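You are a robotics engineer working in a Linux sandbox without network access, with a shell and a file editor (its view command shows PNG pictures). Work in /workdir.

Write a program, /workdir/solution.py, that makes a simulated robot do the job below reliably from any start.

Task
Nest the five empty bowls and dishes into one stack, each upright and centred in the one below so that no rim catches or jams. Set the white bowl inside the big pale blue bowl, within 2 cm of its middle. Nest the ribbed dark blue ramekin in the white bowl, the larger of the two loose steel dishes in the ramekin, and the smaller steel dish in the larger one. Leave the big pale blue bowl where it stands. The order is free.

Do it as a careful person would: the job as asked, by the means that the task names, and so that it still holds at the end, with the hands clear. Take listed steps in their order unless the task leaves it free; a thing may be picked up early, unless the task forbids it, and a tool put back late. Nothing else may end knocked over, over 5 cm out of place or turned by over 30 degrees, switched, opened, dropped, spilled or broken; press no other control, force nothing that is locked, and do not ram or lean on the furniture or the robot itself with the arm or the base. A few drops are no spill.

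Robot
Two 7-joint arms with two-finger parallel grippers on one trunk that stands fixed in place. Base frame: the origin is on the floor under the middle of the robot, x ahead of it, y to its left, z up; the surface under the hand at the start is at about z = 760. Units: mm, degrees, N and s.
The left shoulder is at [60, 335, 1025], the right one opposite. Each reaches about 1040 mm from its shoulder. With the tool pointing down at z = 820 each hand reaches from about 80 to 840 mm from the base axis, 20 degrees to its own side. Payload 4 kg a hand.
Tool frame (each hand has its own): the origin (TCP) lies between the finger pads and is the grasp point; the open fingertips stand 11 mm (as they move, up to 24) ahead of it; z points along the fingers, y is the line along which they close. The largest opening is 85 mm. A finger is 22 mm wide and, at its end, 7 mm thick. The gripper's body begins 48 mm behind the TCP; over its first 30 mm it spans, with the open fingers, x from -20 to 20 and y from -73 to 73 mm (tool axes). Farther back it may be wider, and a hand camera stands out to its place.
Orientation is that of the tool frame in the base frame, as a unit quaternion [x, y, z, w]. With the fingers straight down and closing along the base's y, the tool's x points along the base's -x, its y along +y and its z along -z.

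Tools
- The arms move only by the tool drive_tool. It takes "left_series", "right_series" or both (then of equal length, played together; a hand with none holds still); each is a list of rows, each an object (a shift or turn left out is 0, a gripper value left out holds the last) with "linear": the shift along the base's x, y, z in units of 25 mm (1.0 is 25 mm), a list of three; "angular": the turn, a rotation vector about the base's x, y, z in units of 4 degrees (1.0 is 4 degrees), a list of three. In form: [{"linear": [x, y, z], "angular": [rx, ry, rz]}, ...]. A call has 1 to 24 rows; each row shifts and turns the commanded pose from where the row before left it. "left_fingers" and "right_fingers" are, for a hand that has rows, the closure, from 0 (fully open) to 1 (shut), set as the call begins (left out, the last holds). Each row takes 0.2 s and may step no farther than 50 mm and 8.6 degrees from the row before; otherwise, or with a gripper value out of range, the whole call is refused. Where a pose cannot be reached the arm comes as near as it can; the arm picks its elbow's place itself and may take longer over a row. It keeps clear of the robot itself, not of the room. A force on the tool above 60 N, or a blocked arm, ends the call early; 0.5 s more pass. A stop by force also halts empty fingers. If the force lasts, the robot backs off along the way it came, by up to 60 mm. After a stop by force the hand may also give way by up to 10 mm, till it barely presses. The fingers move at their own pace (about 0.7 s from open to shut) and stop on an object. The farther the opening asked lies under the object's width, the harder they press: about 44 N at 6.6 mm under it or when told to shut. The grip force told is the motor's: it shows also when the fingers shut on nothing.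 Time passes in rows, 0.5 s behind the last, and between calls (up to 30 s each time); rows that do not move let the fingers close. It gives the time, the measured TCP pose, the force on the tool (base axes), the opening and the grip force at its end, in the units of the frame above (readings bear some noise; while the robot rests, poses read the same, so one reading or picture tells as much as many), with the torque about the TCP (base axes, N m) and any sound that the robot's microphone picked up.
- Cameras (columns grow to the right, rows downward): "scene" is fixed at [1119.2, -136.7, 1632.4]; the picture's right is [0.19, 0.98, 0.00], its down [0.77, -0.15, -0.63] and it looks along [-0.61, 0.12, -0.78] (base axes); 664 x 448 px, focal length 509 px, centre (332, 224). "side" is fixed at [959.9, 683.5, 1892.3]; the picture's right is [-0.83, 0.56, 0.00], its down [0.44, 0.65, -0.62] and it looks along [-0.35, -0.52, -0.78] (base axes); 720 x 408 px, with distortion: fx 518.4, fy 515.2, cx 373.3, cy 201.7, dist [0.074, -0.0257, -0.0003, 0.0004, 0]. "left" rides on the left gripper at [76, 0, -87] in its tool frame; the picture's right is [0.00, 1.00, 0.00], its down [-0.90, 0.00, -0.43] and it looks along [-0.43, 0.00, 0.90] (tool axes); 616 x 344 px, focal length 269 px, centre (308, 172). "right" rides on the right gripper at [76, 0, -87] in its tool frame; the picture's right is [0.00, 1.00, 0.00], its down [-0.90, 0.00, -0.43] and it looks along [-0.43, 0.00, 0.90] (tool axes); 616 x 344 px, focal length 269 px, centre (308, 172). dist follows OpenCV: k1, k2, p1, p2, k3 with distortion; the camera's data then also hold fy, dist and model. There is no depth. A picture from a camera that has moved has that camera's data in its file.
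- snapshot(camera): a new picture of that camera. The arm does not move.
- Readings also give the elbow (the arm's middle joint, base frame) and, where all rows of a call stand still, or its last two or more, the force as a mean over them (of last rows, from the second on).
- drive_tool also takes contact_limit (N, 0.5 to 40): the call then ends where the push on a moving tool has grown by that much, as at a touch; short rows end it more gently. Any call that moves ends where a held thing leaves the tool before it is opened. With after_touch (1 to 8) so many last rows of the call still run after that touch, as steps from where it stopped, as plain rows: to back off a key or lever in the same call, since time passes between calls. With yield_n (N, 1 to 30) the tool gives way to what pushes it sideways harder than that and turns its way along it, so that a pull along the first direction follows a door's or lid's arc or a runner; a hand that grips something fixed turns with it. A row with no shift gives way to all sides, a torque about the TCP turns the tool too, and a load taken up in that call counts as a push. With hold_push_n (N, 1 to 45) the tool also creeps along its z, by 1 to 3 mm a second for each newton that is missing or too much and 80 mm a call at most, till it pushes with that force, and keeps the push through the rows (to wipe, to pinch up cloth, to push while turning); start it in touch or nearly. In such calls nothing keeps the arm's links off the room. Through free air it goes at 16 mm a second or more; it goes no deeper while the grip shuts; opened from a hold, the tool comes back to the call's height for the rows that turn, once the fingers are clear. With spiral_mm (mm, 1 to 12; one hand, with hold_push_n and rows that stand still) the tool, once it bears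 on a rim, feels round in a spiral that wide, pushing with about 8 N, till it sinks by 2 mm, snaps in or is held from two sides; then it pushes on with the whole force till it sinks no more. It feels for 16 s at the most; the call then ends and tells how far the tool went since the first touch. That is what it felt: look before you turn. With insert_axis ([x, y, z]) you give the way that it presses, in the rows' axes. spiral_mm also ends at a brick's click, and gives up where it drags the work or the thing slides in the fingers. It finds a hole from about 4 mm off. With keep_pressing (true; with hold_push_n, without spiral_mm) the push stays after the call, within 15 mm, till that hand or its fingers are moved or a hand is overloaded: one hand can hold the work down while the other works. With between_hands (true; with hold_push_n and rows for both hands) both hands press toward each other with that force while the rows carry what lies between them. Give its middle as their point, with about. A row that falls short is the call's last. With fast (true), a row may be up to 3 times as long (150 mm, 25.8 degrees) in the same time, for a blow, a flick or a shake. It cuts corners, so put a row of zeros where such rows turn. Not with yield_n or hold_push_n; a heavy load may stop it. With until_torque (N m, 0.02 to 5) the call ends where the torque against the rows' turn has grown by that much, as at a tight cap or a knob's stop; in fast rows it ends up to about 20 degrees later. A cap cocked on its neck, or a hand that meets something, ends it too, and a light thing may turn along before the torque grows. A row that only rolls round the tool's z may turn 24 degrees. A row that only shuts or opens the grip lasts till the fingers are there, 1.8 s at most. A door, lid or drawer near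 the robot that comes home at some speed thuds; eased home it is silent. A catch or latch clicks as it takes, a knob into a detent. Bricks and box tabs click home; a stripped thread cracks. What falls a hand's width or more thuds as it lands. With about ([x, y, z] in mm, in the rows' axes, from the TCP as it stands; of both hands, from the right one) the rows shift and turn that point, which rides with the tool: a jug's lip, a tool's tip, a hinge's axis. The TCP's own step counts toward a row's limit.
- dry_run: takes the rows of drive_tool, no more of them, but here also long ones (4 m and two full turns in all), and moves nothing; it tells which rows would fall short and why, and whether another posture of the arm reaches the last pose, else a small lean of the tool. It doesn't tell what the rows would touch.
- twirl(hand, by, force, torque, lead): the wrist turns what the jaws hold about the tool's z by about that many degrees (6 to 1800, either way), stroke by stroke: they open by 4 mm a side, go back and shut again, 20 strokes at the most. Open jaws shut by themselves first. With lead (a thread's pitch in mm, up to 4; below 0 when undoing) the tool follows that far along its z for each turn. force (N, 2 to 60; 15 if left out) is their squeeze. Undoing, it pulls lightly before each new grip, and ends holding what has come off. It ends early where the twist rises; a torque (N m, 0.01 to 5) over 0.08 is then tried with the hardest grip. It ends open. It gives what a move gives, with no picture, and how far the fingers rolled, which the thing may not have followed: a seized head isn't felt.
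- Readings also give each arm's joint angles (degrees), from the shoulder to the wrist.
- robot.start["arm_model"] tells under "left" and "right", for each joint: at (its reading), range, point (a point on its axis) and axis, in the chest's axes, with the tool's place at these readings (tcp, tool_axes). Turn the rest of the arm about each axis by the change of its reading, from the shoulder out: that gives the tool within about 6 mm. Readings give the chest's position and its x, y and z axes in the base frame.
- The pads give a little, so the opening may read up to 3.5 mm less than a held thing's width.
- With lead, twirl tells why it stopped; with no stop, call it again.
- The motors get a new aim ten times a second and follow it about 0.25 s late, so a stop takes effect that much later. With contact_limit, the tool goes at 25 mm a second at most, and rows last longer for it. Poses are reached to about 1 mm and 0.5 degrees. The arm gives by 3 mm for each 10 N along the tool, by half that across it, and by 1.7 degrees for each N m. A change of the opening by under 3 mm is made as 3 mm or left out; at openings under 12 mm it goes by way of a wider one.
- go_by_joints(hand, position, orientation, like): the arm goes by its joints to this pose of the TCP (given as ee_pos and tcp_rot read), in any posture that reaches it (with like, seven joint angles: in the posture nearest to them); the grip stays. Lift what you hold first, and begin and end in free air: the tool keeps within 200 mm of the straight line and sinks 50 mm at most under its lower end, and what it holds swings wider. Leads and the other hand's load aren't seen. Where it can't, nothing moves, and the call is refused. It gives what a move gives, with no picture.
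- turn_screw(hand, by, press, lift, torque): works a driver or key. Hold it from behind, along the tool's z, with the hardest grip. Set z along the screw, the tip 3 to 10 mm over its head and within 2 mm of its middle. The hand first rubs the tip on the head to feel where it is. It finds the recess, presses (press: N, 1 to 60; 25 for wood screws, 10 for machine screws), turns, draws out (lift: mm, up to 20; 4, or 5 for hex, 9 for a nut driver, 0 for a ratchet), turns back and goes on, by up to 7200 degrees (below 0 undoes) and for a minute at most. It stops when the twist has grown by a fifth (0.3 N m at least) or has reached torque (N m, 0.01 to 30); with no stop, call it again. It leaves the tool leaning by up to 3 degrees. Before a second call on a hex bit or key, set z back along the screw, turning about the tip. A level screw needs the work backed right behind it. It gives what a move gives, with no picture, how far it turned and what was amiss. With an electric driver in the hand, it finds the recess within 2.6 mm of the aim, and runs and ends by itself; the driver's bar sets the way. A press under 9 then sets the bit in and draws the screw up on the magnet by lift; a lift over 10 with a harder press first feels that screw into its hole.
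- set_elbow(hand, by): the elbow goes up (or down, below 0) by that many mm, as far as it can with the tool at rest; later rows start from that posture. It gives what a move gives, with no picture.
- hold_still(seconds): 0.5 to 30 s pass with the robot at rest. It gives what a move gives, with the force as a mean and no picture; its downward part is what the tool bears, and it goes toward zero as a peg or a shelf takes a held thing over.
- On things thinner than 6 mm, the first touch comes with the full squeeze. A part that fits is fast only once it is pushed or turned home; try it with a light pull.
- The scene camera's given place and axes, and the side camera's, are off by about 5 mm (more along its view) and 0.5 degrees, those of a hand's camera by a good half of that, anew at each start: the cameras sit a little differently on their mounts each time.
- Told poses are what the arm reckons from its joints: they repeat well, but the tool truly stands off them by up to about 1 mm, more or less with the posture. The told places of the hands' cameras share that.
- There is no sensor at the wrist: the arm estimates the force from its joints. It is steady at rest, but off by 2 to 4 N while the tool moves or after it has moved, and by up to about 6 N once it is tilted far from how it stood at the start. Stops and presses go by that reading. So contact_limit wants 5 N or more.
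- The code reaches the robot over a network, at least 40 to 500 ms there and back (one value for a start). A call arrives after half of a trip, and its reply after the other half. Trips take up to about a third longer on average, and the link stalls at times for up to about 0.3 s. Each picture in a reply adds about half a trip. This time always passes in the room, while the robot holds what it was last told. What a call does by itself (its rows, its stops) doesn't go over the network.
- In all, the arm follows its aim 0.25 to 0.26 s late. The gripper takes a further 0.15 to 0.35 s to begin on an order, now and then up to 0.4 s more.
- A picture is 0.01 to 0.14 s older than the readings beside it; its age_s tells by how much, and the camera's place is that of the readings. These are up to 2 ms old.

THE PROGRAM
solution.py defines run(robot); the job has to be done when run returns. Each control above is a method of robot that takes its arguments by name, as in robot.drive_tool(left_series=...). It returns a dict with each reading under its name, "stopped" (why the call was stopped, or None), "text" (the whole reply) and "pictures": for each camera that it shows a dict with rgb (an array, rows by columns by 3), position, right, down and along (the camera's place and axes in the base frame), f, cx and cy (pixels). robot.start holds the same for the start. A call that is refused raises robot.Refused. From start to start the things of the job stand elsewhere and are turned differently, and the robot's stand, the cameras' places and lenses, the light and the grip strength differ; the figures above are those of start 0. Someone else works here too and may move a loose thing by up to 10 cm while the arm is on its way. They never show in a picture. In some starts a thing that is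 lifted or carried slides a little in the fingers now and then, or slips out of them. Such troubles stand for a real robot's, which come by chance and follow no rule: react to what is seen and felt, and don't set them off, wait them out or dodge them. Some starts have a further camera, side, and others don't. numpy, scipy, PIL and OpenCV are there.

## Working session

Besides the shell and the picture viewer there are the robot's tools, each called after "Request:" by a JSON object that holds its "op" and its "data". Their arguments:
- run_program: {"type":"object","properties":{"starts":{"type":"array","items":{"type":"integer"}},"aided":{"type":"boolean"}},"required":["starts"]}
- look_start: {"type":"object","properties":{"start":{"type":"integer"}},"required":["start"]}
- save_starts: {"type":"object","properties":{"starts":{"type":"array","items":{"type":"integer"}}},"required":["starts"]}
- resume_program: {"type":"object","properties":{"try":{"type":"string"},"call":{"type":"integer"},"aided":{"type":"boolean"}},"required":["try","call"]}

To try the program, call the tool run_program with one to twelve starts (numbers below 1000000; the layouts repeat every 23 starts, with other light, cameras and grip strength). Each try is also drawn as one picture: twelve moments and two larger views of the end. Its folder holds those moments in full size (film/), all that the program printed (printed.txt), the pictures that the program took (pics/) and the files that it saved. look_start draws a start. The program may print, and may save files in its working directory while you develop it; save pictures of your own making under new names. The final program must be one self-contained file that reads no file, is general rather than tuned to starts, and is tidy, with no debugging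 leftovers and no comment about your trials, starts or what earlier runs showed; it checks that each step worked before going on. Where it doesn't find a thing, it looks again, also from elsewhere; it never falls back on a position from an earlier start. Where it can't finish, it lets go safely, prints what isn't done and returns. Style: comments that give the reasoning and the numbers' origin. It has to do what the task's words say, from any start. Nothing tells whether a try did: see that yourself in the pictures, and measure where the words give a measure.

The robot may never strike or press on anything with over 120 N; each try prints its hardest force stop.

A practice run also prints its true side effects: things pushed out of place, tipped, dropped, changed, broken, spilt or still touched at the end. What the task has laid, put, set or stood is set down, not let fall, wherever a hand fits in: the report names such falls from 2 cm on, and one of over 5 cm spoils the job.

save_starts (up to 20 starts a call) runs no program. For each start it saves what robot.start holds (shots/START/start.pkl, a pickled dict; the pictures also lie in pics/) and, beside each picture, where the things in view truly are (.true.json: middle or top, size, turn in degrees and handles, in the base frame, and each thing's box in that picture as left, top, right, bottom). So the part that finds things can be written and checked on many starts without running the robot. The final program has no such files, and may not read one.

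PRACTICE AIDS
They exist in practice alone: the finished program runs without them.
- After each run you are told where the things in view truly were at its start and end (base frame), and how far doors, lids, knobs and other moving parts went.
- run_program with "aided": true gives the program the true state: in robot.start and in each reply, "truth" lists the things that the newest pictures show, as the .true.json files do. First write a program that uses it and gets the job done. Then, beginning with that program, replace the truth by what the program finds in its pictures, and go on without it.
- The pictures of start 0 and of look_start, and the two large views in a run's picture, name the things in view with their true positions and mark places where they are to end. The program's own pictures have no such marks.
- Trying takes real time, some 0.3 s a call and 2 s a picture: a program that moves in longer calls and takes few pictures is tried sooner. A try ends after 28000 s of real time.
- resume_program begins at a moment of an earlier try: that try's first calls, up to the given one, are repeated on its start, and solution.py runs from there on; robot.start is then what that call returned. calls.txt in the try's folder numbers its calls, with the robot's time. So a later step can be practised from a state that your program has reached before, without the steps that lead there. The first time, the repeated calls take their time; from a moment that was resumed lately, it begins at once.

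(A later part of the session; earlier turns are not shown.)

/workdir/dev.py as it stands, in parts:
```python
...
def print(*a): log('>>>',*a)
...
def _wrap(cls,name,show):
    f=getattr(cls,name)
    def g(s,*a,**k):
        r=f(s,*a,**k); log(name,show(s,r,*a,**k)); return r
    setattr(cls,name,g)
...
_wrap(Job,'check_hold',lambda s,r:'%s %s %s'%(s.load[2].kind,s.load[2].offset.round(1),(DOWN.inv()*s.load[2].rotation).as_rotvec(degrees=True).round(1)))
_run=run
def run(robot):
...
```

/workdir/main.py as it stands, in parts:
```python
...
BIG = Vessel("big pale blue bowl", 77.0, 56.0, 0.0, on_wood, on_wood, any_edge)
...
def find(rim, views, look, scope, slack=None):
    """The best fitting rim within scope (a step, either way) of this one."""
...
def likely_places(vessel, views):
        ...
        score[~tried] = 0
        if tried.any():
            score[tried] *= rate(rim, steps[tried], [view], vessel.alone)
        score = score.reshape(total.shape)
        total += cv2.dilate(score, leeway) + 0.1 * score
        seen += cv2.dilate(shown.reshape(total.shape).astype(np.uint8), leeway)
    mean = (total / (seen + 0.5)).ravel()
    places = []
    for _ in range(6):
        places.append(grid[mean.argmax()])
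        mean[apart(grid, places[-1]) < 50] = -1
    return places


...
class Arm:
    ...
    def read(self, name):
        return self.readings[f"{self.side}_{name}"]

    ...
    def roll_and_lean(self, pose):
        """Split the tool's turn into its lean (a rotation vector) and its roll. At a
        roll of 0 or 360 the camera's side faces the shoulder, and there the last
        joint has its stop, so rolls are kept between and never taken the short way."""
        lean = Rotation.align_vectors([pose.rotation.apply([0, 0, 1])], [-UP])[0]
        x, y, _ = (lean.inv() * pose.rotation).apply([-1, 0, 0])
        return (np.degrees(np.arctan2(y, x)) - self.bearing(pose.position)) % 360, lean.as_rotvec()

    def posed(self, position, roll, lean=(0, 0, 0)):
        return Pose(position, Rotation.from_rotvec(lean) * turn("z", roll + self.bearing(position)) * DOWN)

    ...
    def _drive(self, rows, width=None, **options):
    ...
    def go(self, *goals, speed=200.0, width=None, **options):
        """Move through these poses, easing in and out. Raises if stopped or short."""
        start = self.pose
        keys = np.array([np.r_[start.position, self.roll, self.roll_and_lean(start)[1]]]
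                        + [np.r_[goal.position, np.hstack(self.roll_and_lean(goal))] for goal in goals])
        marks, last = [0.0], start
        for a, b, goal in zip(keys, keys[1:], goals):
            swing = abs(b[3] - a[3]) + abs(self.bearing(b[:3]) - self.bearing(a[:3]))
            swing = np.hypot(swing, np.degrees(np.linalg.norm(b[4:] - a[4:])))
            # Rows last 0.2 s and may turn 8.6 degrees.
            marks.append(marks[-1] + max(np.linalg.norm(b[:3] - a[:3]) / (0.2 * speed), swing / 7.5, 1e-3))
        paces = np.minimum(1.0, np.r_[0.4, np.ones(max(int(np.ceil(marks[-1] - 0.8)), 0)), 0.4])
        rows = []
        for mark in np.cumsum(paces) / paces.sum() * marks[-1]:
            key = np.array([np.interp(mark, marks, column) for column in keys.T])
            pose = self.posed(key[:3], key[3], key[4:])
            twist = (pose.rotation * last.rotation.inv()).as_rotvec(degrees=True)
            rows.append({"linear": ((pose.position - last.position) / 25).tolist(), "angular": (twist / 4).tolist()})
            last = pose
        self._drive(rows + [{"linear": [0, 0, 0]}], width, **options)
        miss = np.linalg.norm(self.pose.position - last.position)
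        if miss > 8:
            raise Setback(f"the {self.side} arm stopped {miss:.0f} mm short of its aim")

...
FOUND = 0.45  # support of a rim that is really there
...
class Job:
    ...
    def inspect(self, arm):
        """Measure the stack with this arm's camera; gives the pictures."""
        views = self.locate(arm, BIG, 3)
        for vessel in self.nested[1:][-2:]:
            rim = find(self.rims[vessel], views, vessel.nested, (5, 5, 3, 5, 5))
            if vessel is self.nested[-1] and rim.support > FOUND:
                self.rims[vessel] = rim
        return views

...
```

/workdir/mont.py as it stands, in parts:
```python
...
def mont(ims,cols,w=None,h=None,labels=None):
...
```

```bash
cd /workdir && cat runs/009_start0/log.txt | cut -c1-170; ls runs/009_start0/pics; head -20 runs/009_start0/calls.txt | cut -c1-150; cat mont.py tab2.py
```

```text
 12.2 #3   find spot_on_table wash bowl pic 0 x1 scope 135 sup 0.41 c [572.9 -61.9 816. ] tilt 0.0 err [-0.1  7.1  0. ] ttilt 0
 24.0 #9   find spot_on_table wash bowl pic 3 x3 scope 8 sup 0.25 c [572.3 -67.6 816. ] tilt 0.0 err [-0.7  1.4 -0. ] ttilt 0
 24.0 #9   find spot_on_table wash bowl pic 3 x3 scope 8 sup 0.84 c [573.1 -68.7 816. ] tilt 0.0 err [0.1 0.3 0. ] ttilt 0
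 27.2 #11   find spot_on_table rice bowl pic 4 x1 scope 135 sup 0.69 c [545.5 153.3 806. ] tilt 0.0 err [0.5 0.3 0. ] ttilt 0
 34.5 #15   find spot_on_table rice bowl pic 6 x2 scope 8 sup 0.86 c [545.5 153.3 806. ] tilt 0.0 err [0.5 0.3 0. ] ttilt 0
 37.6 #17   find pick_up rice bowl pic 7 x1 scope 5 sup 0.62 c [544.3 154.  806. ] tilt 0.0 err [-0.7  1.  -0. ] ttilt 0
 44.4 #21 settle [ 0.1 -0.2 -0. ]
 46.4 #22 set_fingers 0 -> 6.1 g 42.9 F [-0.8, 1.2, -0.7] z 814.5 roll 205 stretch 636
 48.5 #24    truth rice bowl -> [544.0, 153.0, 819.0] tilt 0
 48.5 #24   find check_hold rice bowl pic 8 x1 scope 8 sup 0.87 c [544.6 153.8 840.3] tilt 1.1 err [ 0.3  0.4 -1.7] ttilt 0
 48.5 #24 check_hold pinch [  0.7 -52.3   9.8] [-17.2   0.8   0.1]
 52.5 #26    truth rice bowl -> [574.0, -69.0, 850.0] tilt 1
 52.5 #26   find check_hold rice bowl pic 9 x1 scope 8 sup 0.78 c [574.4 -68.5 872. ] tilt 0.7 err [ 0.3  0.7 -1. ] ttilt 1
 52.5 #26 check_hold pinch [  1.2 -52.7  12.8] [-17.6   0.4   0.1]
 52.5 #26   find follow_stack wash bowl pic 9 x1 scope 5 sup 0.80 c [572.9 -68.3 816. ] tilt 0.0 err [-0.1  0.7 -0. ] ttilt 0
 62.5 #31 settle [0.6 0.4 0.1]
 63.8 #32 step_down z 828.6 F [-1.4, 0.3, -1.0] w 6.1
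 65.0 #33 step_down z 827.2 F [-0.9, -0.1, 0.9] w 6.1
 66.2 #34 step_down z 826.8 F [-0.9, 0.2, 0.9] w 6.1
 67.5 #35 step_down z 825.3 F [0.5, 0.8, -0.2] w 6.1
 68.7 #36 step_down z 825.2 F [0.6, 1.1, 0.4] w 6.1
 69.9 #37 step_down z 825.1 F [0.1, 0.9, 3.4] w 6.1
 71.6 #38 set_fingers 15 -> 14.8 g 0.1 F [1.0, 0.8, 0.3] z 823.7 roll 223 stretch 485
 76.7 #42    truth rice bowl -> [574.0, -69.0, 790.0] tilt 0
 76.7 #42   find spot_on_table wash bowl pic 10 x1 scope 135 sup 0.71 c [572.7 -68.1 816. ] tilt 0.0 err [-0.3  0.9  0. ] ttilt 0
 89.0 #48   find spot_on_table wash bowl pic 13 x3 scope 8 sup 0.83 c [573.  -68.7 816. ] tilt 0.0 err [-0.   0.3  0. ] ttilt 0
 89.0 #48   find in_stack rice bowl pic 13 x3 scope 8 sup 0.96 c [574.1 -68.3 813.3] tilt 0.2 err [0.  0.6 0.3] ttilt 0
 89.0 #48 >>> The white bowl sits in the big pale blue bowl.
 91.9 #50   find spot_on_table wash bowl pic 14 x1 scope 135 sup 0.72 c [573.9 -68.5 816. ] tilt 0.0 err [0.9 0.5 0. ] ttilt 0
103.8 #56   find spot_on_table wash bowl pic 17 x3 scope 8 sup 0.81 c [572.9 -68.7 816. ] tilt 0.0 err [-0.1  0.3  0. ] ttilt 0
103.8 #56   find inspect rice bowl pic 17 x3 scope 5 sup 0.91 c [574.  -68.3 813.1] tilt 0.3 err [-0.   0.6  0.1] ttilt 0
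107.4 #58   find spot_on_table ramekin pic 18 x1 scope 135 sup 0.60 c [ 592.7 -397.7  806. ] tilt 0.0 err [-0.3  0.3 -0. ] ttilt 0
114.5 #62   find spot_on_table ramekin pic 20 x2 scope 8 sup 0.79 c [ 593.4 -398.1  806. ] tilt 0.0 err [ 0.4 -0.1 -0. ] ttilt 0
118.3 #64   find pick_up ramekin pic 21 x1 scope 5 sup 0.76 c [ 593.4 -398.   806. ] tilt 0.0 err [ 0.4 -0.  -0. ] ttilt 0
121.4 #65 settle [ 0.3 -0.1 -0. ]
123.5 #66 set_fingers 0 -> 6.8 g 43.8 F [-0.4, 0.9, 0.3] z 813.0 roll 182 stretch 542
125.6 #68    truth ramekin -> [593.0, -398.0, 819.0] tilt 0
125.6 #68   find check_hold ramekin pic 22 x1 scope 8 sup 0.87 c [ 594.2 -397.7  840.9] tilt 0.5 err [ 1.4  0.4 -1.1] ttilt 0
125.6 #68 check_hold pinch [  0.6 -41.8   7.9] [-4.  -0.3 -0. ]
130.9 #70    truth ramekin -> [573.0, -70.0, 851.0] tilt 1
130.9 #70   find check_hold ramekin pic 23 x1 scope 8 sup 0.77 c [573.3 -69.6 873.7] tilt 1.4 err [ 0.7  0.8 -0.3] ttilt 1
130.9 #70 check_hold pinch [ -0.1 -42.1   8.3] [-4.2 -1.8 -0.1]
130.9 #70   find follow_stack wash bowl pic 23 x1 scope 5 sup 0.87 c [572.8 -67.8 816. ] tilt 0.0 err [-0.2  1.2  0. ] ttilt 0
136.8 #73 settle [ 0.1  0.2 -0.1]
138.1 #74 step_down z 849.7 F [-0.4, -1.0, -1.3] w 6.1
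139.3 #75 step_down z 848.8 F [-0.8, -1.3, -0.7] w 6.1
140.5 #76 step_down z 847.8 F [-0.3, -0.6, -0.7] w 6.1
141.8 #77 step_down z 846.4 F [-0.7, -0.1, -0.6] w 6.1
143.0 #78 step_down z 846.3 F [0.7, -0.5, -0.6] w 6.1
144.2 #79 step_down z 846.2 F [-0.6, -0.8, 3.0] w 6.1
146.5 #80 set_fingers 15 -> 14.8 g 0.1 F [-0.3, -1.0, 1.0] z 846.3 roll 193 stretch 586
151.4 #84    truth ramekin -> [572.0, -69.0, 816.0] tilt 1
151.4 #84   find spot_on_table wash bowl pic 24 x1 scope 135 sup 0.79 c [573.2 -67.8 816. ] tilt 0.0 err [0.2 1.2 0. ] ttilt 0
164.7 #90   find spot_on_table wash bowl pic 27 x3 scope 8 sup 0.78 c [573.  -68.7 816. ] tilt 0.0 err [-0.   0.3  0. ] ttilt 0
164.7 #90   find inspect rice bowl pic 27 x3 scope 5 sup 0.59 c [573.4 -68.9 815.7] tilt 3.9 err [-0.8 -1.   2.7] ttilt 0
164.7 #90   find in_stack ramekin pic 27 x3 scope 8 sup 0.91 c [572.8 -68.8 839.8] tilt 0.9 err [ 0.6 -0.1  0.8] ttilt 1
164.7 #90 >>> The ramekin sits in the white bowl.
173.0 #93   find spot_on_table wash bowl pic 28 x1 scope 135 sup 0.60 c [571.7 -68.3 816. ] tilt 0.0 err [-1.3  0.7  0. ] ttilt 0
184.8 #99   find spot_on_table wash bowl pic 31 x3 scope 8 sup 0.52 c [572.3 -68.  816. ] tilt 0.0 err [-0.7  1.   0. ] ttilt 0
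184.8 #99   find spot_on_table wash bowl pic 31 x3 scope 8 sup 0.77 c [572.9 -67.6 816. ] tilt 0.0 err [-0.1  1.4  0. ] ttilt 0
184.8 #99   find inspect rice bowl pic 31 x3 scope 5 sup 0.50 c [573.1 -67.8 817.3] tilt 7.1 err [-0.4 -1.6  4.5] ttilt 0
184.8 #99   find inspect ramekin pic 31 x3 scope 5 sup 0.94 c [572.8 -67.7 840. ] tilt 1.3 err [0.5 0.9 1. ] ttilt 1
188.8 #101   find spot_on_table weighing dish pic 32 x1 scope 135 sup 0.69 c [683.6 336.  781. ] tilt 0.0 err [-0.4  1.  -0.5] ttilt 0
195.9 #105   find spot_on_table weighing dish pic 34 x2 scope 8 sup 0.75 c [683.3 336.  781. ] tilt 0.0 err [-0.7  1.  -0.5] ttilt 0
199.4 #107   find pick_up weighing dish pic 35 x1 scope 5 sup 0.71 c [684.9 336.5 781. ] tilt 0.0 err [ 0.9  1.5 -0.5] ttilt 0
202.3 #108 settle [0.1 0.4 0.2]
204.1 #109 set_fingers 50.0 -> 51.1 g 0.0 F [-0.1, -0.1, 0.7] z 798.4 roll 180 stretch 627
206.1 #111    truth weighing dish -> [684.0, 334.0, 808.0] tilt 2
206.1 #111   find check_hold weighing dish pic 36 x1 scope 4 sup 0.87 c [683.8 335.2 817.7] tilt 1.0 err [-0.4  1.2 -0.8] ttilt 2
206.1 #111 check_hold within [ 0.7  0.1 17.1] [0.3 0.9 0. ]
213.2 #114    truth weighing dish -> [571.0, -69.0, 864.0] tilt 1
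213.2 #114   find check_hold weighing dish pic 37 x1 scope 4 sup 0.74 c [572.6 -66.9 873.2] tilt 2.7 err [ 1.1  2.  -1.2] ttilt 1
213.2 #114 check_hold within [ 1.1  1.8 17.4] [2.3 2.  0. ]
213.2 #114   find follow_stack wash bowl pic 37 x1 scope 5 sup 0.83 c [573.3 -67.8 816. ] tilt 0.0 err [0.3 1.2 0. ] ttilt 0
221.6 #118 settle [ 0.4 -0.2 -0.2]
222.9 #119 step_down z 840.8 F [0.6, -0.5, 0.0] w 51.1
224.1 #120 step_down z 839.6 F [0.5, -0.6, 0.6] w 51.1
225.3 #121 step_down z 838.7 F [1.1, -0.5, 1.7] w 51.1
226.6 #122 step_down z 838.2 F [0.8, -0.5, 2.7] w 51.1
228.4 #123 set_fingers 36.0 -> 36.5 g 0.6 F [0.2, -0.8, 2.8] z 838.9 roll 173 stretch 650
233.3 #127    truth weighing dish -> [572.0, -68.0, 811.0] tilt 1
233.3 #127   find spot_on_table wash bowl pic 38 x1 scope 135 sup 0.65 c [573.4 -67.5 816. ] tilt 0.0 err [0.4 1.5 0. ] ttilt 0
246.7 #133   find spot_on_table wash bowl pic 41 x3 scope 8 sup 0.78 c [572.9 -67.6 816. ] tilt 0.0 err [-0.1  1.4  0. ] ttilt 0
246.7 #133   find inspect rice bowl pic 41 x3 scope 5 sup 0.51 c [573.2 -67.8 817.5] tilt 7.2 err [-0.6 -1.6  4.6] ttilt 0
246.7 #133   find inspect ramekin pic 41 x3 scope 5 sup 0.93 c [572.2 -67.8 839.6] tilt 1.1 err [0.5 0.9 1.6] ttilt 1
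246.7 #133   find in_stack weighing dish pic 41 x3 scope 8 sup 0.82 c [571.7 -66.9 821.9] tilt 0.7 err [-0.2  0.9  0.4] ttilt 1
246.7 #133 >>> The larger steel dish sits in the ramekin.
251.5 #134 >>> Setback with the smaller steel dish: a move of the right arm was refused: row 2 steps farther than a row can; nothing moved.
251.5 #134 >>> Setback with the smaller steel dish: a move of the right arm was refused: row 2 steps farther than a row can; nothing moved.
251.5 #134 >>> Setback with the smaller steel dish: a move of the right arm was refused: row 2 steps farther than a row can; nothing moved.
251.5 #134 >>> Setback with the smaller steel dish: a move of the right arm was refused: row 2 steps farther than a row can; nothing moved.
251.5 #134 >>> Setback with the smaller steel dish: a move of the right arm was refused: row 2 steps farther than a row can; nothing moved.
251.5 #134 >>> Setback with the smaller steel dish: a move of the right arm was refused: row 2 steps farther than a row can; nothing moved.
251.5 #134 >>> Setback with the smaller steel dish: a move of the right arm was refused: row 2 steps farther than a row can; nothing moved.
251.5 #134 >>> Setback with the smaller steel dish: a move of the right arm was refused: row 2 steps farther than a row can; nothing moved.
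251.5 #134 >>> Not nested: smaller steel dish.
251.5 #134 END {'rice bowl': ([573.0, -69.0, 790.0], 0), 'ramekin': ([572.0, -69.0, 815.0], 1), 'weighing dish': ([572.0, -68.0, 811.0], 1), 'small weighing dish': ([682.
000_left.json
000_left.png
000_right.json
000_right.png
000_scene.json
000_scene.png
000_side.json
000_side.png
004_right.json
004_right.png
007_right.json
007_right.png
009_right.json
009_right.png
012_right.json
012_right.png
014_right.json
014_right.png
017_right.json
017_right.png
020_right.json
020_right.png
022_right.json
022_right.png
031_right.json
031_right.png
034_right.json
034_right.png
054_right.json
054_right.png
056_right.json
056_right.png
059_right.json
059_right.png
061_right.json
061_right.png
064_right.json
064_right.png
066_right.json
066_right.png
069_right.json
069_right.png
071_right.json
071_right.png
074_right.json
074_right.png
076_right.json
076_right.png
079_right.json
079_right.png
081_right.json
081_right.png
086_right.json
086_right.png
089_right.json
089_right.png
105_right.json
105_right.png
108_right.json
108_right.png
110_right.json
110_right.png
113_right.json
113_right.png
116_left.json
116_left.png
119_left.json
119_left.png
121_left.json
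121_left.png
123_left.json
123_left.png
126_left.json
126_left.png
128_left.json
128_left.png
130_left.json
130_left.png
133_left.json
133_left.png
137_left.json
137_left.png
141_left.json
141_left.png
155_left.json
155_left.png
158_left.json
158_left.png
160_left.json
160_left.png
162_left.json
162_left.png
1 8.0 s drive_tool
2 12.2 s drive_tool
3 12.4 s snapshot
4 15.1 s drive_tool
5 15.2 s snapshot
6 19.6 s drive_tool
7 19.7 s snapshot
8 24.0 s drive_tool
9 24.2 s snapshot
10 27.2 s drive_tool
11 27.4 s snapshot
12 29.3 s drive_tool
13 29.4 s snapshot
14 34.5 s drive_tool
15 34.6 s snapshot
16 37.6 s drive_tool
17 37.8 s snapshot
18 40.7 s drive_tool
19 41.9 s drive_tool
20 43.2 s drive_tool
import sys,pickle,numpy as np,cv2
def mont(ims,cols,w=None,h=None,labels=None):
    W=max(i.shape[1] for i in ims);H=max(i.shape[0] for i in ims)
    rows=(len(ims)+cols-1)//cols
    o=np.zeros((rows*H,cols*W,3),np.uint8)
    for k,i in enumerate(ims):
        r,c=divmod(k,cols)
        o[r*H:r*H+i.shape[0],c*W:c*W+i.shape[1]]=i
        if labels: cv2.putText(o,str(labels[k]),(c*W+4,r*H+16),0,0.55,(255,0,255),2)
    return o
if __name__=='__main__':
    cam=sys.argv[1]; ss=[int(a) for a in sys.argv[3:]]
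    ims=[pickle.load(open(f'shots/{s}/start.pkl','rb'))['pictures'][cam]['rgb'] for s in ss]
    cv2.imwrite(sys.argv[2],mont(ims,3,labels=ss)[...,::-1])
import json,glob,pickle,numpy as np
N=['wash bowl','rice bowl','ramekin','weighing dish','small weighing dish']
def truth(s):
    th={}
    for f in glob.glob(f'shots/{s}/pics/*.true.json'):
        for t in json.load(open(f))['things']:
            if 'centre' in t: th[t['name']]=t['centre']
            elif 'top' in t: th.setdefault(t['name'],[*t['top'][:2],788])
    return th
if __name__=='__main__':
  for s in range(23):
    th=truth(s); st=pickle.load(open(f'shots/{s}/start.pkl','rb'))
    o=f'{s:2d} '
    for n in N:
        c=np.array(th[n]); o+='%4d,%4d L%4d R%4d |'%(c[0],c[1],np.hypot(c[0]-60,c[1]-335),np.hypot(c[0]-60,c[1]+335))
    gap=min(np.hypot(*(np.array(th[a])-th[b])[:2])-r1-r2 for a,r1 in zip(N,(78,52,45,34,28)) for b,r2 in zip(N,(78,52,45,34,28)) if a<b)
    print(o,'gap %d'%gap, int(st['left_joint angles'][6]), int(st['right_joint angles'][6]), [th[n][2] for n in N]==[788,783,783,771,768])
```

```bash
cd /workdir && python3 - <<'E'
import re
s=open('main.py').read()
a=s.index("        start = self.pose\n        keys =")
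b=s.index("        self._drive(rows + [{\"linear\": [0, 0, 0]}], width, **options)")
s=s[:a]+'''        last = self.pose
        corners = [np.r_[last.position, self.roll, self.roll_and_lean(last)[1]]]
        corners += [np.r_[goal.position, np.hstack(self.roll_and_lean(goal))] for goal in goals]
        keys = np.vstack([corners[0]] + [np.linspace(a, b, 13)[1:] for a, b in zip(corners, corners[1:])])
        poses = [self.posed(key[:3], key[3], key[4:]) for key in keys]
        # How many rows each stretch of the way takes: a row lasts 0.2 s and may turn 8.6 degrees.
        marks = np.cumsum([0.0] + [max(np.linalg.norm(b.position - a.position) / (0.2 * speed),
                                       np.degrees((b.rotation * a.rotation.inv()).magnitude()) / 7.5, 1e-4)
                                   for a, b in zip(poses, poses[1:])])
        paces = np.r_[0.4, np.ones(max(int(np.ceil(marks[-1] - 0.8)), 0)), 0.4]
        rows = []
        for mark in np.cumsum(paces) / paces.sum() * marks[-1]:
            key = np.array([np.interp(mark, marks, column) for column in keys.T])
            pose = self.posed(key[:3], key[3], key[4:])
            twist = (pose.rotation * last.rotation.inv()).as_rotvec(degrees=True)
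            rows.append({"linear": ((pose.position - last.position) / 25).tolist(), "angular": (twist / 4).tolist()})
            last = pose
'''+s[b:]
s=s.replace('''        for vessel in self.nested[1:][-2:]:
            rim = find(self.rims[vessel], views, vessel.nested, (5, 5, 3, 5, 5))
            if vessel is self.nested[-1] and rim.support > FOUND:
                self.rims[vessel] = rim
''','''        top = self.nested[-1]
        if top is not BIG:
            rim = find(self.rims[top], views, top.nested, (5, 5, 3, 5, 5))
            if rim.support > FOUND:
                self.rims[top] = rim
''')
s=s.replace("for _ in range(6):\n            force = arm.step_down","for _ in range(9):\n            force = arm.step_down")
open('main.py','w').write(s)
d=open('dev.py').read()
d=d.replace("""_run=run""","""_wrap(Job,'spot_on_table',lambda s,r,arm,*a:'%s mount %s'%(arm.side,None if arm.mount is None else arm.mount.round(1)))
_run=run""")
open('dev.py','w').write(d)
E
cat main.py dev.py > solution.py
cat > rl.py <<'E'
# load a run: meta + pictures
import pickle,glob,cv2,numpy as np,os
def load(run):
    P=pickle.load(open(run+'/meta.pkl','rb'))
    fs=[f for f in sorted(glob.glob(run+'/pics/*.png'),key=lambda f:int(os.path.basename(f).split('_')[0])) if not os.path.basename(f).startswith('000')]
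    assert len(fs)==len(P),(len(fs),len(P))
    for p,f in zip(P,fs):
        assert p['cam'] in f
        p['file']=f; p['rgb']=cv2.imread(f)[...,::-1].copy()
    return P
E
python3 -c "
import rl;P=rl.load('runs/009_start0');print(len(P),P[0].keys())"
```

```text
42 dict_keys(['position', 'right', 'down', 'along', 'f', 'cx', 'cy', 'age_s', 'cam', 'truth', 'st', 'tag', 'n', 'file', 'finds', 'rgb'])
```

Request:
{"op": "run_program", "data": {"starts": [1,21,15], "aided": true}}

```text
start 1: the program ran to its end; ended at 802 s after 368 calls; force stops 0; side effects: none; picture: runs/010_start1/film.png
truly, at the start (base frame, mm): rice bowl middle [664.0, 110.0, 783.0], turned -166.0 degrees; wash bowl top [623.0, -52.0, 767.0], turned 84.0 degrees; ramekin middle [630.0, -434.0, 783.0], turned -22.0 degrees; weighing dish middle [643.0, 433.0, 771.0], turned 20.0 degrees; small weighing dish middle [720.0, -212.0, 768.0], turned -170.0 degrees; wash bowl middle [623.0, -52.0, 788.0], turned 84.0 degrees
truly, at the end (base frame, mm): rice bowl middle [619.0, -49.0, 790.0], turned -167.0 degrees; ramekin middle [620.0, -49.0, 815.0], turned 22.0 degrees; small weighing dish middle [720.0, -212.0, 768.0], turned -170.0 degrees
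truly, parts that move: tester slider slides from 0 (shut) to 20 (open) mm: 0 at the start, 0 to 0 on the way, 0 at the end; tare key slides from 0 (shut) to 1 (open) mm: -0 at the start, -0 to -0 on the way, -0 at the end; mode key slides from 0 (shut) to 1 (open) mm: -0 at the start, -0 to -0 on the way, -0 at the end; power key slides from 0 (shut) to 1 (open) mm: -0 at the start, -0 to -0 on the way, -0 at the end; left work table drawer slides from 0 (shut) to 661 (open) mm: 0 at the start, 0 to 0 on the way, 0 at the end; case hook turns from 0 (shut) to 70 (open) degrees: 0 at the start, 0 to 0 on the way, 0 at the end; right work table drawer slides from 0 (shut) to 661 (open) mm: 0 at the start, 0 to 0 on the way, 0 at the end; weight case lid turns from 0 (shut) to 92 (open) degrees: -0 at the start, -0 to -0 on the way, -0 at the end

start 21: the program ran to its end; ended at 842 s after 444 calls; force stops 0; side effects: dish is still touched; picture: runs/010_start21/film.png
truly, at the start (base frame, mm): rice bowl middle [708.0, 428.0, 783.0], turned 22.0 degrees; wash bowl top [664.0, 131.0, 767.0], turned 37.0 degrees; ramekin middle [740.0, -330.0, 783.0], turned -18.0 degrees; weighing dish middle [932.0, 254.0, 771.0], turned 97.0 degrees; small weighing dish middle [618.0, -254.0, 768.0], turned -45.0 degrees
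truly, at the end (base frame, mm): rice bowl middle [664.0, 131.0, 790.0], turned -8.0 degrees; wash bowl top [663.0, 131.0, 767.0], turned 37.0 degrees; ramekin middle [663.0, 131.0, 815.0], turned -4.0 degrees; weighing dish middle [403.0, 506.0, 998.0], turned 58.0 degrees; small weighing dish middle [618.0, -254.0, 768.0], turned -45.0 degrees
truly, parts that move: tare key slides from 0 (shut) to 1 (open) mm: -0 at the start, -0 to -0 on the way, -0 at the end; mode key slides from 0 (shut) to 1 (open) mm: -0 at the start, -0 to -0 on the way, -0 at the end; power key slides from 0 (shut) to 1 (open) mm: -0 at the start, -0 to -0 on the way, -0 at the end; left work table drawer slides from 0 (shut) to 661 (open) mm: 0 at the start, 0 to 0 on the way, 0 at the end; tester slider slides from 0 (shut) to 20 (open) mm: 0 at the start, 0 to 0 on the way, 0 at the end; weight case lid turns from 0 (shut) to 92 (open) degrees: -0 at the start, -0 to -0 on the way, -0 at the end; tester needle turns from -44 (shut) to 46 (open) degrees: -44 at the start, -44 to -44 on the way, -44 at the end; case hook turns from 0 (shut) to 70 (open) degrees: 0 at the start, 0 to 0 on the way, 0 at the end

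start 15: the program ran to its end; ended at 492 s after 276 calls; force stops 0; side effects: none; picture: runs/010_start15/film.png
truly, at the start (base frame, mm): rice bowl middle [688.0, 293.0, 783.0], turned -89.0 degrees; wash bowl top [674.0, -49.0, 767.0], turned 50.0 degrees; ramekin middle [596.0, -317.0, 783.0], turned -131.0 degrees; weighing dish middle [748.0, 155.0, 771.0], turned -52.0 degrees; small weighing dish middle [732.0, -348.0, 768.0], turned -98.0 degrees; wash bowl middle [674.0, -49.0, 788.0], turned 50.0 degrees
truly, at the end (base frame, mm): rice bowl middle [675.0, -49.0, 790.0], turned -108.0 degrees; ramekin middle [675.0, -50.0, 815.0], turned -54.0 degrees; weighing dish middle [675.0, -49.0, 811.0], turned 67.0 degrees; small weighing dish middle [675.0, -49.0, 813.0], turned -81.0 degrees
truly, parts that move: tare key slides from 0 (shut) to 1 (open) mm: -0 at the start, -0 to -0 on the way, -0 at the end; mode key slides from 0 (shut) to 1 (open) mm: -0 at the start, -0 to -0 on the way, -0 at the end; power key slides from 0 (shut) to 1 (open) mm: -0 at the start, -0 to -0 on the way, -0 at the end; tester slider slides from 0 (shut) to 20 (open) mm: 0 at the start, 0 to 0 on the way, 0 at the end; left work table drawer slides from 0 (shut) to 661 (open) mm: 0 at the start, 0 to 0 on the way, 0 at the end; case hook turns from 0 (shut) to 70 (open) degrees: 0 at the start, 0 to 0 on the way, 0 at the end; tester needle turns from -44 (shut) to 46 (open) degrees: -44 at the start, -44 to -44 on the way, -44 at the end; weight case lid turns from 0 (shut) to 92 (open) degrees: -0 at the start, -0 to -0 on the way, -0 at the end
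```

```bash
cd /workdir; for s in 1 21 15; do echo == $s; grep -E '>>>|STOP|force|END|truth' runs/010_start$s/log.txt | cut -c1-190 | head -60; done
```

```text
== 1
 48.6 #24    truth rice bowl -> [662.0, 108.0, 818.0] tilt 0
 52.4 #26    truth rice bowl -> [622.0, -50.0, 854.0] tilt 0
 77.2 #41    truth rice bowl -> [620.0, -49.0, 790.0] tilt 0
 89.2 #47 >>> The white bowl sits in the big pale blue bowl.
129.3 #69    truth ramekin -> [631.0, -435.0, 819.0] tilt 0
136.1 #72    truth ramekin -> [619.0, -50.0, 852.0] tilt 2
154.9 #84    truth ramekin -> [619.0, -49.0, 816.0] tilt 2
168.5 #90 >>> The ramekin sits in the white bowl.
211.5 #111    truth weighing dish -> [643.0, 433.0, 809.0] tilt 1
219.7 #114    truth weighing dish -> [621.0, -49.0, 866.0] tilt 1
242.7 #128    truth weighing dish -> [610.0, -40.0, 983.0] tilt 6
247.0 #130    truth weighing dish -> [608.0, -71.0, 891.0] tilt 3
251.5 #132    truth weighing dish -> [604.0, -36.0, 893.0] tilt 6
256.0 #134    truth weighing dish -> [637.0, -40.0, 892.0] tilt 9
256.0 #134 >>> Setback with the larger steel dish: the larger steel dish isn't seen in the stack.
269.0 #137    truth weighing dish -> [403.0, 501.0, 994.0] tilt 6
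305.4 #153    truth weighing dish -> [926.0, 125.0, 914.0] tilt 44
308.0 #154 >>> Setback with the larger steel dish: the left arm stopped 95 mm short of its aim.
319.5 #158    truth weighing dish -> [403.0, 503.0, 997.0] tilt 6
368.4 #180    truth weighing dish -> [923.0, 102.0, 913.0] tilt 44
371.5 #182    truth weighing dish -> [887.0, -10.0, 848.0] tilt 41
375.9 #184    truth weighing dish -> [859.0, -16.0, 832.0] tilt 32
380.4 #186    truth weighing dish -> [866.0, -46.0, 845.0] tilt 31
389.2 #189    truth weighing dish -> [398.0, 499.0, 994.0] tilt 6
396.1 #192    truth weighing dish -> [646.0, 453.0, 1032.0] tilt 6
401.2 #194    truth weighing dish -> [662.0, 393.0, 1033.0] tilt 6
404.2 #196    truth weighing dish -> [633.0, 109.0, 1033.0] tilt 8
409.3 #198    truth weighing dish -> [648.0, 173.0, 1033.0] tilt 3
416.4 #201    truth weighing dish -> [396.0, 502.0, 995.0] tilt 5
434.1 #209 >>> Setback with the larger steel dish: the larger steel dish wasn't found standing upright.
468.1 #224    truth weighing dish -> [920.0, 132.0, 909.0] tilt 34
476.9 #227    truth weighing dish -> [396.0, 502.0, 995.0] tilt 5
497.3 #236    truth weighing dish -> [918.0, 86.0, 909.0] tilt 33
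501.4 #238    truth weighing dish -> [647.0, 453.0, 1033.0] tilt 5
506.5 #240    truth weighing dish -> [662.0, 391.0, 1032.0] tilt 6
509.5 #242    truth weighing dish -> [633.0, 109.0, 1033.0] tilt 8
514.6 #244    truth weighing dish -> [648.0, 173.0, 1033.0] tilt 3
521.8 #247    truth weighing dish -> [396.0, 502.0, 995.0] tilt 6
539.5 #255 >>> Setback with the larger steel dish: the larger steel dish wasn't found standing upright.
592.9 #279    truth weighing dish -> [922.0, 112.0, 910.0] tilt 34
601.4 #282    truth weighing dish -> [396.0, 502.0, 995.0] tilt 6
607.9 #285    truth weighing dish -> [647.0, 453.0, 1032.0] tilt 5
612.9 #287    truth weighing dish -> [661.0, 392.0, 1033.0] tilt 6
616.0 #289    truth weighing dish -> [633.0, 110.0, 1033.0] tilt 8
621.0 #291    truth weighing dish -> [647.0, 171.0, 1032.0] tilt 3
628.2 #294    truth weighing dish -> [396.0, 502.0, 995.0] tilt 5
646.0 #302 >>> Setback with the larger steel dish: the larger steel dish wasn't found standing upright.
679.3 #317    truth weighing dish -> [925.0, 132.0, 909.0] tilt 33
682.2 #318 >>> Setback with the larger steel dish: the left arm stopped 97 mm short of its aim.
693.8 #322    truth weighing dish -> [396.0, 501.0, 996.0] tilt 6
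730.6 #338    truth weighing dish -> [925.0, 134.0, 909.0] tilt 34
733.6 #339 >>> Setback with the larger steel dish: the left arm stopped 94 mm short of its aim.
743.8 #343    truth weighing dish -> [397.0, 501.0, 993.0] tilt 6
751.1 #347    truth weighing dish -> [436.0, 614.0, 11.0] tilt 0
795.3 #366 >>> Setback with the larger steel dish: the left arm stopped 92 mm short of its aim.
801.8 #368 >>> Not nested: larger steel dish, smaller steel dish.
801.8 #368 END {'rice bowl': ([619.0, -49.0, 790.0], 0), 'ramekin': ([620.0, -49.0, 815.0], 2), 'weighing dish': ([436.0, 614.0, 11.0], 0), 'small weighing dish': ([720.0, -212.0, 768.0], 0)
== 21
 45.4 #21    truth rice bowl -> [707.0, 427.0, 819.0] tilt 0
 49.9 #23    truth rice bowl -> [663.0, 131.0, 855.0] tilt 1
 72.2 #38    truth rice bowl -> [664.0, 131.0, 790.0] tilt 0
 82.8 #44 >>> The white bowl sits in the big pale blue bowl.
122.5 #65    truth ramekin -> [741.0, -331.0, 821.0] tilt 2
129.8 #68    truth ramekin -> [663.0, 130.0, 850.0] tilt 1
146.2 #80    truth ramekin -> [663.0, 131.0, 816.0] tilt 1
158.2 #86 >>> The ramekin sits in the white bowl.
183.4 #101    truth weighing dish -> [932.0, 253.0, 807.0] tilt 1
186.7 #103    truth weighing dish -> [744.0, 281.0, 809.0] tilt 0
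206.8 #117    truth weighing dish -> [745.0, 281.0, 771.0] tilt 0
241.0 #138    truth weighing dish -> [745.0, 280.0, 808.0] tilt 1
244.5 #140    truth weighing dish -> [664.0, 130.0, 866.0] tilt 1
271.1 #159    truth weighing dish -> [669.0, 135.0, 986.0] tilt 12
275.4 #161    truth weighing dish -> [659.0, 109.0, 894.0] tilt 12
279.4 #163    truth weighing dish -> [645.0, 143.0, 896.0] tilt 11
283.4 #165    truth weighing dish -> [681.0, 144.0, 894.0] tilt 11
283.4 #165 >>> Setback with the larger steel dish: the larger steel dish isn't seen in the stack.
289.7 #167    truth weighing dish -> [669.0, 126.0, 986.0] tilt 12
292.1 #169    truth weighing dish -> [680.0, 144.0, 895.0] tilt 11
296.2 #171    truth weighing dish -> [644.0, 142.0, 895.0] tilt 11
300.2 #173    truth weighing dish -> [658.0, 109.0, 894.0] tilt 11
306.7 #175    truth weighing dish -> [662.0, 137.0, 951.0] tilt 12
310.4 #177    truth weighing dish -> [394.0, 503.0, 999.0] tilt 12
324.7 #185    truth weighing dish -> [826.0, 35.0, 931.0] tilt 17
328.4 #187    truth weighing dish -> [645.0, 456.0, 1035.0] tilt 11
333.0 #189    truth weighing dish -> [664.0, 393.0, 1036.0] tilt 12
335.6 #191    truth weighing dish -> [636.0, 110.0, 1036.0] tilt 14
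340.3 #193    truth weighing dish -> [646.0, 174.0, 1036.0] tilt 9
346.9 #196    truth weighing dish -> [395.0, 504.0, 998.0] tilt 11
373.6 #210 >>> Setback with the larger steel dish: the larger steel dish wasn't found standing upright.
381.8 #214    truth weighing dish -> [663.0, 138.0, 986.0] tilt 12
384.5 #216    truth weighing dish -> [659.0, 110.0, 894.0] tilt 12
388.5 #218    truth weighing dish -> [645.0, 143.0, 895.0] tilt 11
392.6 #220    truth weighing dish -> [682.0, 145.0, 895.0] tilt 12
399.2 #222    truth weighing dish -> [668.0, 124.0, 952.0] tilt 12
402.9 #224    truth weighing dish -> [404.0, 507.0, 998.0] tilt 11
428.4 #238    truth weighing dish -> [879.0, 35.0, 928.0] tilt 44
430.8 #240    truth weighing dish -> [1020.0, 172.0, 837.0] tilt 65
434.8 #242    truth weighing dish -> [1002.0, 161.0, 817.0] tilt 49
438.9 #244    truth weighing dish -> [1007.0, 133.0, 829.0] tilt 43
442.8 #246    truth weighing dish -> [644.0, 455.0, 1036.0] tilt 11
447.4 #248    truth weighing dish -> [663.0, 393.0, 1036.0] tilt 12
450.1 #250    truth weighing dish -> [635.0, 111.0, 1036.0] tilt 14
454.7 #252    truth weighing dish -> [647.0, 174.0, 1035.0] tilt 9
461.3 #255    truth weighing dish -> [394.0, 504.0, 999.0] tilt 12
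473.2 #261 >>> Setback with the larger steel dish: the larger steel dish wasn't found standing upright.
481.0 #264    truth weighing dish -> [663.0, 138.0, 985.0] tilt 11
483.7 #266    truth weighing dish -> [659.0, 110.0, 895.0] tilt 12
487.7 #268    truth weighing dish -> [644.0, 144.0, 895.0] tilt 12
491.7 #270    truth weighing dish -> [682.0, 145.0, 893.0] tilt 12
499.1 #272    truth weighing dish -> [669.0, 125.0, 951.0] tilt 12
502.8 #274    truth weighing dish -> [404.0, 506.0, 999.0] tilt 12
517.2 #282    truth weighing dish -> [831.0, 24.0, 936.0] tilt 38
520.7 #284    truth weighing dish -> [664.0, 394.0, 1034.0] tilt 12
525.3 #286    truth weighing dish -> [645.0, 454.0, 1037.0] tilt 12
528.0 #288    truth weighing dish -> [646.0, 173.0, 1035.0] tilt 9
532.6 #290    truth weighing dish -> [636.0, 110.0, 1036.0] tilt 14
539.4 #293    truth weighing dish -> [404.0, 507.0, 998.0] tilt 12
551.4 #299 >>> Setback with the larger steel dish: the larger steel dish wasn't found standing upright.
== 15
 46.6 #23 STOP stopped in row 7 (left hand): the held thing left the tool; the commanded pose is now the measured one
 46.6 #23 >>> Setback with the white bowl: stopped in row 7 (left hand): the held thing left the tool; the commanded pose is now the measured one.
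 47.9 #25    truth rice bowl -> [680.0, 292.0, 783.0] tilt 0
 91.5 #51    truth rice bowl -> [679.0, 292.0, 820.0] tilt 0
 96.7 #53    truth rice bowl -> [673.0, -51.0, 852.0] tilt 2
120.0 #68    truth rice bowl -> [675.0, -50.0, 790.0] tilt 0
131.3 #74 >>> The white bowl sits in the big pale blue bowl.
160.4 #88 >>> Setback with the ramekin: the big pale blue bowl wasn't where it had been.
188.8 #104    truth ramekin -> [610.0, -379.0, 783.0] tilt 0
188.8 #104 >>> Setback with the ramekin: the ramekin has been moved.
230.2 #128    truth ramekin -> [611.0, -379.0, 820.0] tilt 0
235.4 #130    truth ramekin -> [674.0, -49.0, 853.0] tilt 1
257.1 #145    truth ramekin -> [675.0, -50.0, 816.0] tilt 1
269.0 #151 >>> The ramekin sits in the white bowl.
299.6 #169    truth weighing dish -> [748.0, 155.0, 806.0] tilt 0
307.1 #172    truth weighing dish -> [654.0, -245.0, 808.0] tilt 0
335.0 #187    truth weighing dish -> [654.0, -244.0, 771.0] tilt 0
369.3 #207    truth weighing dish -> [654.0, -244.0, 809.0] tilt 2
374.6 #209    truth weighing dish -> [675.0, -50.0, 866.0] tilt 1
398.6 #224    truth weighing dish -> [675.0, -49.0, 811.0] tilt 1
409.9 #230 >>> The larger steel dish sits in the ramekin.
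446.9 #252    truth small weighing dish -> [733.0, -348.0, 806.0] tilt 1
452.1 #254    truth small weighing dish -> [675.0, -49.0, 862.0] tilt 2
474.8 #269    truth small weighing dish -> [675.0, -49.0, 813.0] tilt 1
487.7 #275 >>> The smaller steel dish sits in the larger steel dish.
491.9 #276 >>> All five are nested.
491.9 #276 END {'rice bowl': ([675.0, -49.0, 790.0], 0), 'ramekin': ([675.0, -50.0, 815.0], 1), 'weighing dish': ([675.0, -49.0, 811.0], 1), 'small weighing dish': ([675.0, -49.0, 813.0], 1)
```

```bash
cd /workdir && grep -E '#(10[0-9]|11[0-9]|12[0-9]|130) ' runs/010_start1/log.txt | cut -c1-170; echo; grep -E '#(13[3-9]|14[0-9]|15[0-9]) ' runs/010_start21/log.txt | cut -c1-170;  echo; grep -E '#(20[5-9]|21[0-9]|22[0-4]|25[0-9]|26[0-9]) ' runs/010_start15/log.txt | cut -c1-170
```

```text
193.3 #101   find spot_on_table weighing dish pic 32 x1 scope 135 sup 0.81 c [642.6 434.2 781. ] tilt 0.0 err [-0.4  1.2 -0.5] ttilt 0
200.6 #105   find spot_on_table weighing dish pic 34 x2 scope 8 sup 0.85 c [642.8 433.6 781. ] tilt 0.0 err [-0.2  0.6 -0.5] ttilt 0
200.6 #105 spot_on_table left mount [-1.2 -1.7 -0.5  0.1 -0.1 -0. ]
204.5 #107   find pick_up weighing dish pic 35 x1 scope 5 sup 0.77 c [643.5 433.5 781. ] tilt 0.0 err [ 0.5  0.5 -0.5] ttilt 0
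207.4 #108 settle [-0.1  0.2 -0.4]
209.4 #109 set_fingers 50.0 -> 50.7 g 0.1 F [1.5, -0.4, 1.5] z 797.9 roll 185 stretch 596
211.5 #111    truth weighing dish -> [643.0, 433.0, 809.0] tilt 1
211.5 #111   find check_hold weighing dish pic 36 x1 scope 4 sup 0.89 c [643.1 433.1 817.3] tilt 2.1 err [-0.3  0.2 -2.2] ttilt 1
211.5 #111 check_hold within [ 0.  -1.1 17.7] [-0.9  1.9  0. ]
219.7 #114    truth weighing dish -> [621.0, -49.0, 866.0] tilt 1
219.7 #114   find check_hold weighing dish pic 37 x1 scope 4 sup 0.87 c [620.4 -48.2 874.1] tilt 1.2 err [-0.7  0.6 -2.4] ttilt 1
219.7 #114 check_hold within [ 0.3  0.1 17.7] [0.7 2.3 0. ]
219.7 #114   find follow_stack wash bowl pic 37 x1 scope 5 sup 0.97 c [620.7 -51.5 816. ] tilt 0.0 err [0.7 0.5 0. ] ttilt 0
225.9 #116 settle [ 0.2  0.3 -0.1]
227.2 #117 step_down z 841.5 F [0.8, -1.0, 1.0] w 50.7
228.8 #118 step_down z 840.4 F [0.9, 0.0, 1.8] w 50.7
230.1 #119 step_down z 839.3 F [0.6, -0.1, 0.3] w 50.7
231.4 #120 step_down z 838.3 F [0.9, -1.0, 0.6] w 50.7
232.7 #121 step_down z 838.3 F [0.9, -1.2, 0.8] w 50.7
234.1 #122 step_down z 838.0 F [1.4, -1.6, 2.2] w 50.7
235.4 #123 step_down z 837.0 F [1.7, -1.4, 2.9] w 50.7
237.6 #124 set_fingers 36.0 -> 35.7 g 0.1 F [0.9, -0.8, 3.3] z 837.8 roll 199 stretch 678
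242.7 #128    truth weighing dish -> [610.0, -40.0, 983.0] tilt 6
242.7 #128   find spot_on_table wash bowl pic 38 x1 scope 135 sup 0.68 c [621.  -51.3 816. ] tilt 0.0 err [1.  0.7 0. ] ttilt 0
247.0 #130    truth weighing dish -> [608.0, -71.0, 891.0] tilt 3

237.1 #135 settle [0.  0.2 0.1]
239.1 #136 set_fingers 50.0 -> 51.6 g 0.1 F [0.0, 1.1, -0.7] z 798.3 roll 184 stretch 691
241.0 #138    truth weighing dish -> [745.0, 280.0, 808.0] tilt 1
241.0 #138   find check_hold weighing dish pic 44 x1 scope 4 sup 0.87 c [744.8 279.7 816.3] tilt 2.7 err [-0.6 -0.4 -2.2] ttilt 1
241.0 #138 check_hold within [ 0.6  0.1 17.9] [ 0.5  2.8 -0. ]
244.5 #140    truth weighing dish -> [664.0, 130.0, 866.0] tilt 1
244.5 #140   find check_hold weighing dish pic 45 x1 scope 4 sup 0.87 c [662.  130.  873.5] tilt 1.4 err [-1.7  0.  -3. ] ttilt 1
244.5 #140 check_hold within [-0.5 -0.2 18.1] [ 0.2  1.4 -0. ]
244.5 #140   find follow_stack wash bowl pic 45 x1 scope 5 sup 0.98 c [663.8 130.5 816. ] tilt 0.0 err [ 0.8 -0.5  0. ] ttilt 0
253.6 #145 settle [ 0.6 -0.2 -0.1]
254.8 #146 step_down z 841.5 F [0.4, 0.4, 0.3] w 51.6
255.9 #147 step_down z 840.4 F [1.0, 0.6, 0.6] w 51.6
257.1 #148 step_down z 840.5 F [1.1, 0.6, 0.6] w 51.6
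258.2 #149 step_down z 839.1 F [1.3, 0.9, 0.2] w 51.6
259.4 #150 step_down z 838.2 F [0.5, 0.7, 0.5] w 51.6
260.5 #151 step_down z 837.1 F [0.8, 0.6, 0.7] w 51.6
261.7 #152 step_down z 836.7 F [0.7, 0.4, 2.0] w 51.6
263.4 #153 step_down z 836.1 F [1.6, -0.6, 2.2] w 50.8
264.6 #154 step_down z 836.0 F [1.0, -0.7, 3.4] w 51.3
266.3 #155 set_fingers 36.0 -> 35.6 g 0.1 F [0.1, -1.3, 2.7] z 836.1 roll 183 stretch 641
271.1 #159    truth weighing dish -> [669.0, 135.0, 986.0] tilt 12
271.1 #159   find spot_on_table wash bowl pic 46 x1 scope 135 sup 0.68 c [663.9 130.6 816. ] tilt 0.0 err [ 0.9 -0.4  0. ] ttilt 0

367.2 #205 set_fingers 50.0 -> 51.1 g 0.0 F [1.1, 0.4, -1.3] z 797.6 roll 186 stretch 605
369.3 #207    truth weighing dish -> [654.0, -244.0, 809.0] tilt 2
369.3 #207   find check_hold weighing dish pic 68 x1 scope 4 sup 0.94 c [ 653.4 -244.3  817. ] tilt 3.2 err [-0.1 -0.1 -2.5] ttilt 2
369.3 #207 check_hold within [-1.9 -1.1 17.9] [-0.6 -2.8  0. ]
374.6 #209    truth weighing dish -> [675.0, -50.0, 866.0] tilt 1
374.6 #209   find check_hold weighing dish pic 69 x1 scope 4 sup 0.84 c [677.  -49.4 874.4] tilt 1.4 err [ 2.1  0.3 -2.1] ttilt 1
374.6 #209 check_hold within [-2.5 -2.4 17.5] [-1.4 -2.2  0. ]
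374.6 #209   find follow_stack wash bowl pic 69 x1 scope 5 sup 0.94 c [674.8 -48.9 816. ] tilt 0.0 err [0.8 0.1 0. ] ttilt 0
381.9 #212 settle [0.1 0.2 0.2]
383.1 #213 step_down z 841.5 F [-0.4, 0.2, 0.2] w 51.1
384.4 #214 step_down z 840.5 F [1.1, 0.3, -0.7] w 51.1
385.6 #215 step_down z 839.3 F [0.9, -0.2, -0.6] w 51.1
386.9 #216 step_down z 838.0 F [0.6, -0.7, -1.5] w 51.1
388.1 #217 step_down z 837.6 F [1.1, -0.8, -0.1] w 51.1
389.4 #218 step_down z 837.3 F [1.1, -1.0, 0.5] w 51.1
390.6 #219 step_down z 836.8 F [1.3, -1.5, 1.2] w 51.1
392.6 #220 set_fingers 36.0 -> 35.7 g 0.2 F [-0.1, -0.2, 3.6] z 837.9 roll 304 stretch 675
398.6 #224    truth weighing dish -> [675.0, -49.0, 811.0] tilt 1
398.6 #224   find spot_on_table wash bowl pic 70 x1 scope 135 sup 0.89 c [674.3 -48.4 816. ] tilt 0.0 err [0.3 0.6 0. ] ttilt 0
444.9 #250 set_fingers 38.0 -> 39.2 g 0.1 F [0.5, -1.9, -1.3] z 795.7 roll 180 stretch 677
446.9 #252    truth small weighing dish -> [733.0, -348.0, 806.0] tilt 1
446.9 #252   find check_hold small weighing dish pic 82 x1 scope 4 sup 0.91 c [ 733.3 -348.   812.5] tilt 0.4 err [ 0.3 -0.1 -2. ] ttilt 1
446.9 #252 check_hold within [ 0.3  1.  19.4] [ 0.5 -0.1  0. ]
452.1 #254    truth small weighing dish -> [675.0, -49.0, 862.0] tilt 2
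452.1 #254   find check_hold small weighing dish pic 83 x1 scope 4 sup 0.90 c [674.5 -49.8 868.7] tilt 1.9 err [-0.4 -0.6 -1.8] ttilt 2
452.1 #254 check_hold within [-0.8  0.1 19.7] [-0.6 -1.5  0. ]
452.1 #254   find follow_stack wash bowl pic 83 x1 scope 5 sup 0.94 c [674.8 -48.7 816. ] tilt 0.0 err [ 0.8  0.3 -0. ] ttilt 0
461.6 #259 settle [ 0.1 -0.3 -0.6]
462.8 #260 step_down z 843.0 F [-0.6, 0.0, -0.7] w 39.2
464.1 #261 step_down z 841.8 F [0.5, 0.4, -1.2] w 39.2
465.3 #262 step_down z 840.9 F [0.6, -0.5, -0.8] w 39.2
466.6 #263 step_down z 839.7 F [0.9, -0.6, 0.5] w 39.2
467.8 #264 step_down z 839.5 F [0.3, -0.8, 1.4] w 39.2
469.8 #265 set_fingers 24.0 -> 24.1 g 0.0 F [0.8, -0.4, -0.5] z 839.6 roll 169 stretch 700
474.8 #269    truth small weighing dish -> [675.0, -49.0, 813.0] tilt 1
474.8 #269   find spot_on_table wash bowl pic 84 x1 scope 135 sup 0.83 c [675.2 -48.3 816. ] tilt 0.0 err [1.2 0.7 0. ] ttilt 0
```

```bash
cd /workdir && python3 - <<'E'
import rl,cv2,numpy as np
from mont import mont
ims=[];L=[]
for run,ns in (('runs/010_start1',(111,114,128)),('runs/010_start21',(138,140,159))):
    P=rl.load(run)
    for p in P:
        if p['n'] in ns: ims.append(p['rgb']);L.append('%d w%s'%(p['n'],p['st'][p['cam']+'_width']))
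cv2.imwrite('v/a.png',mont(ims,3,labels=L)[...,::-1])
E
```

```text
(no output)
```

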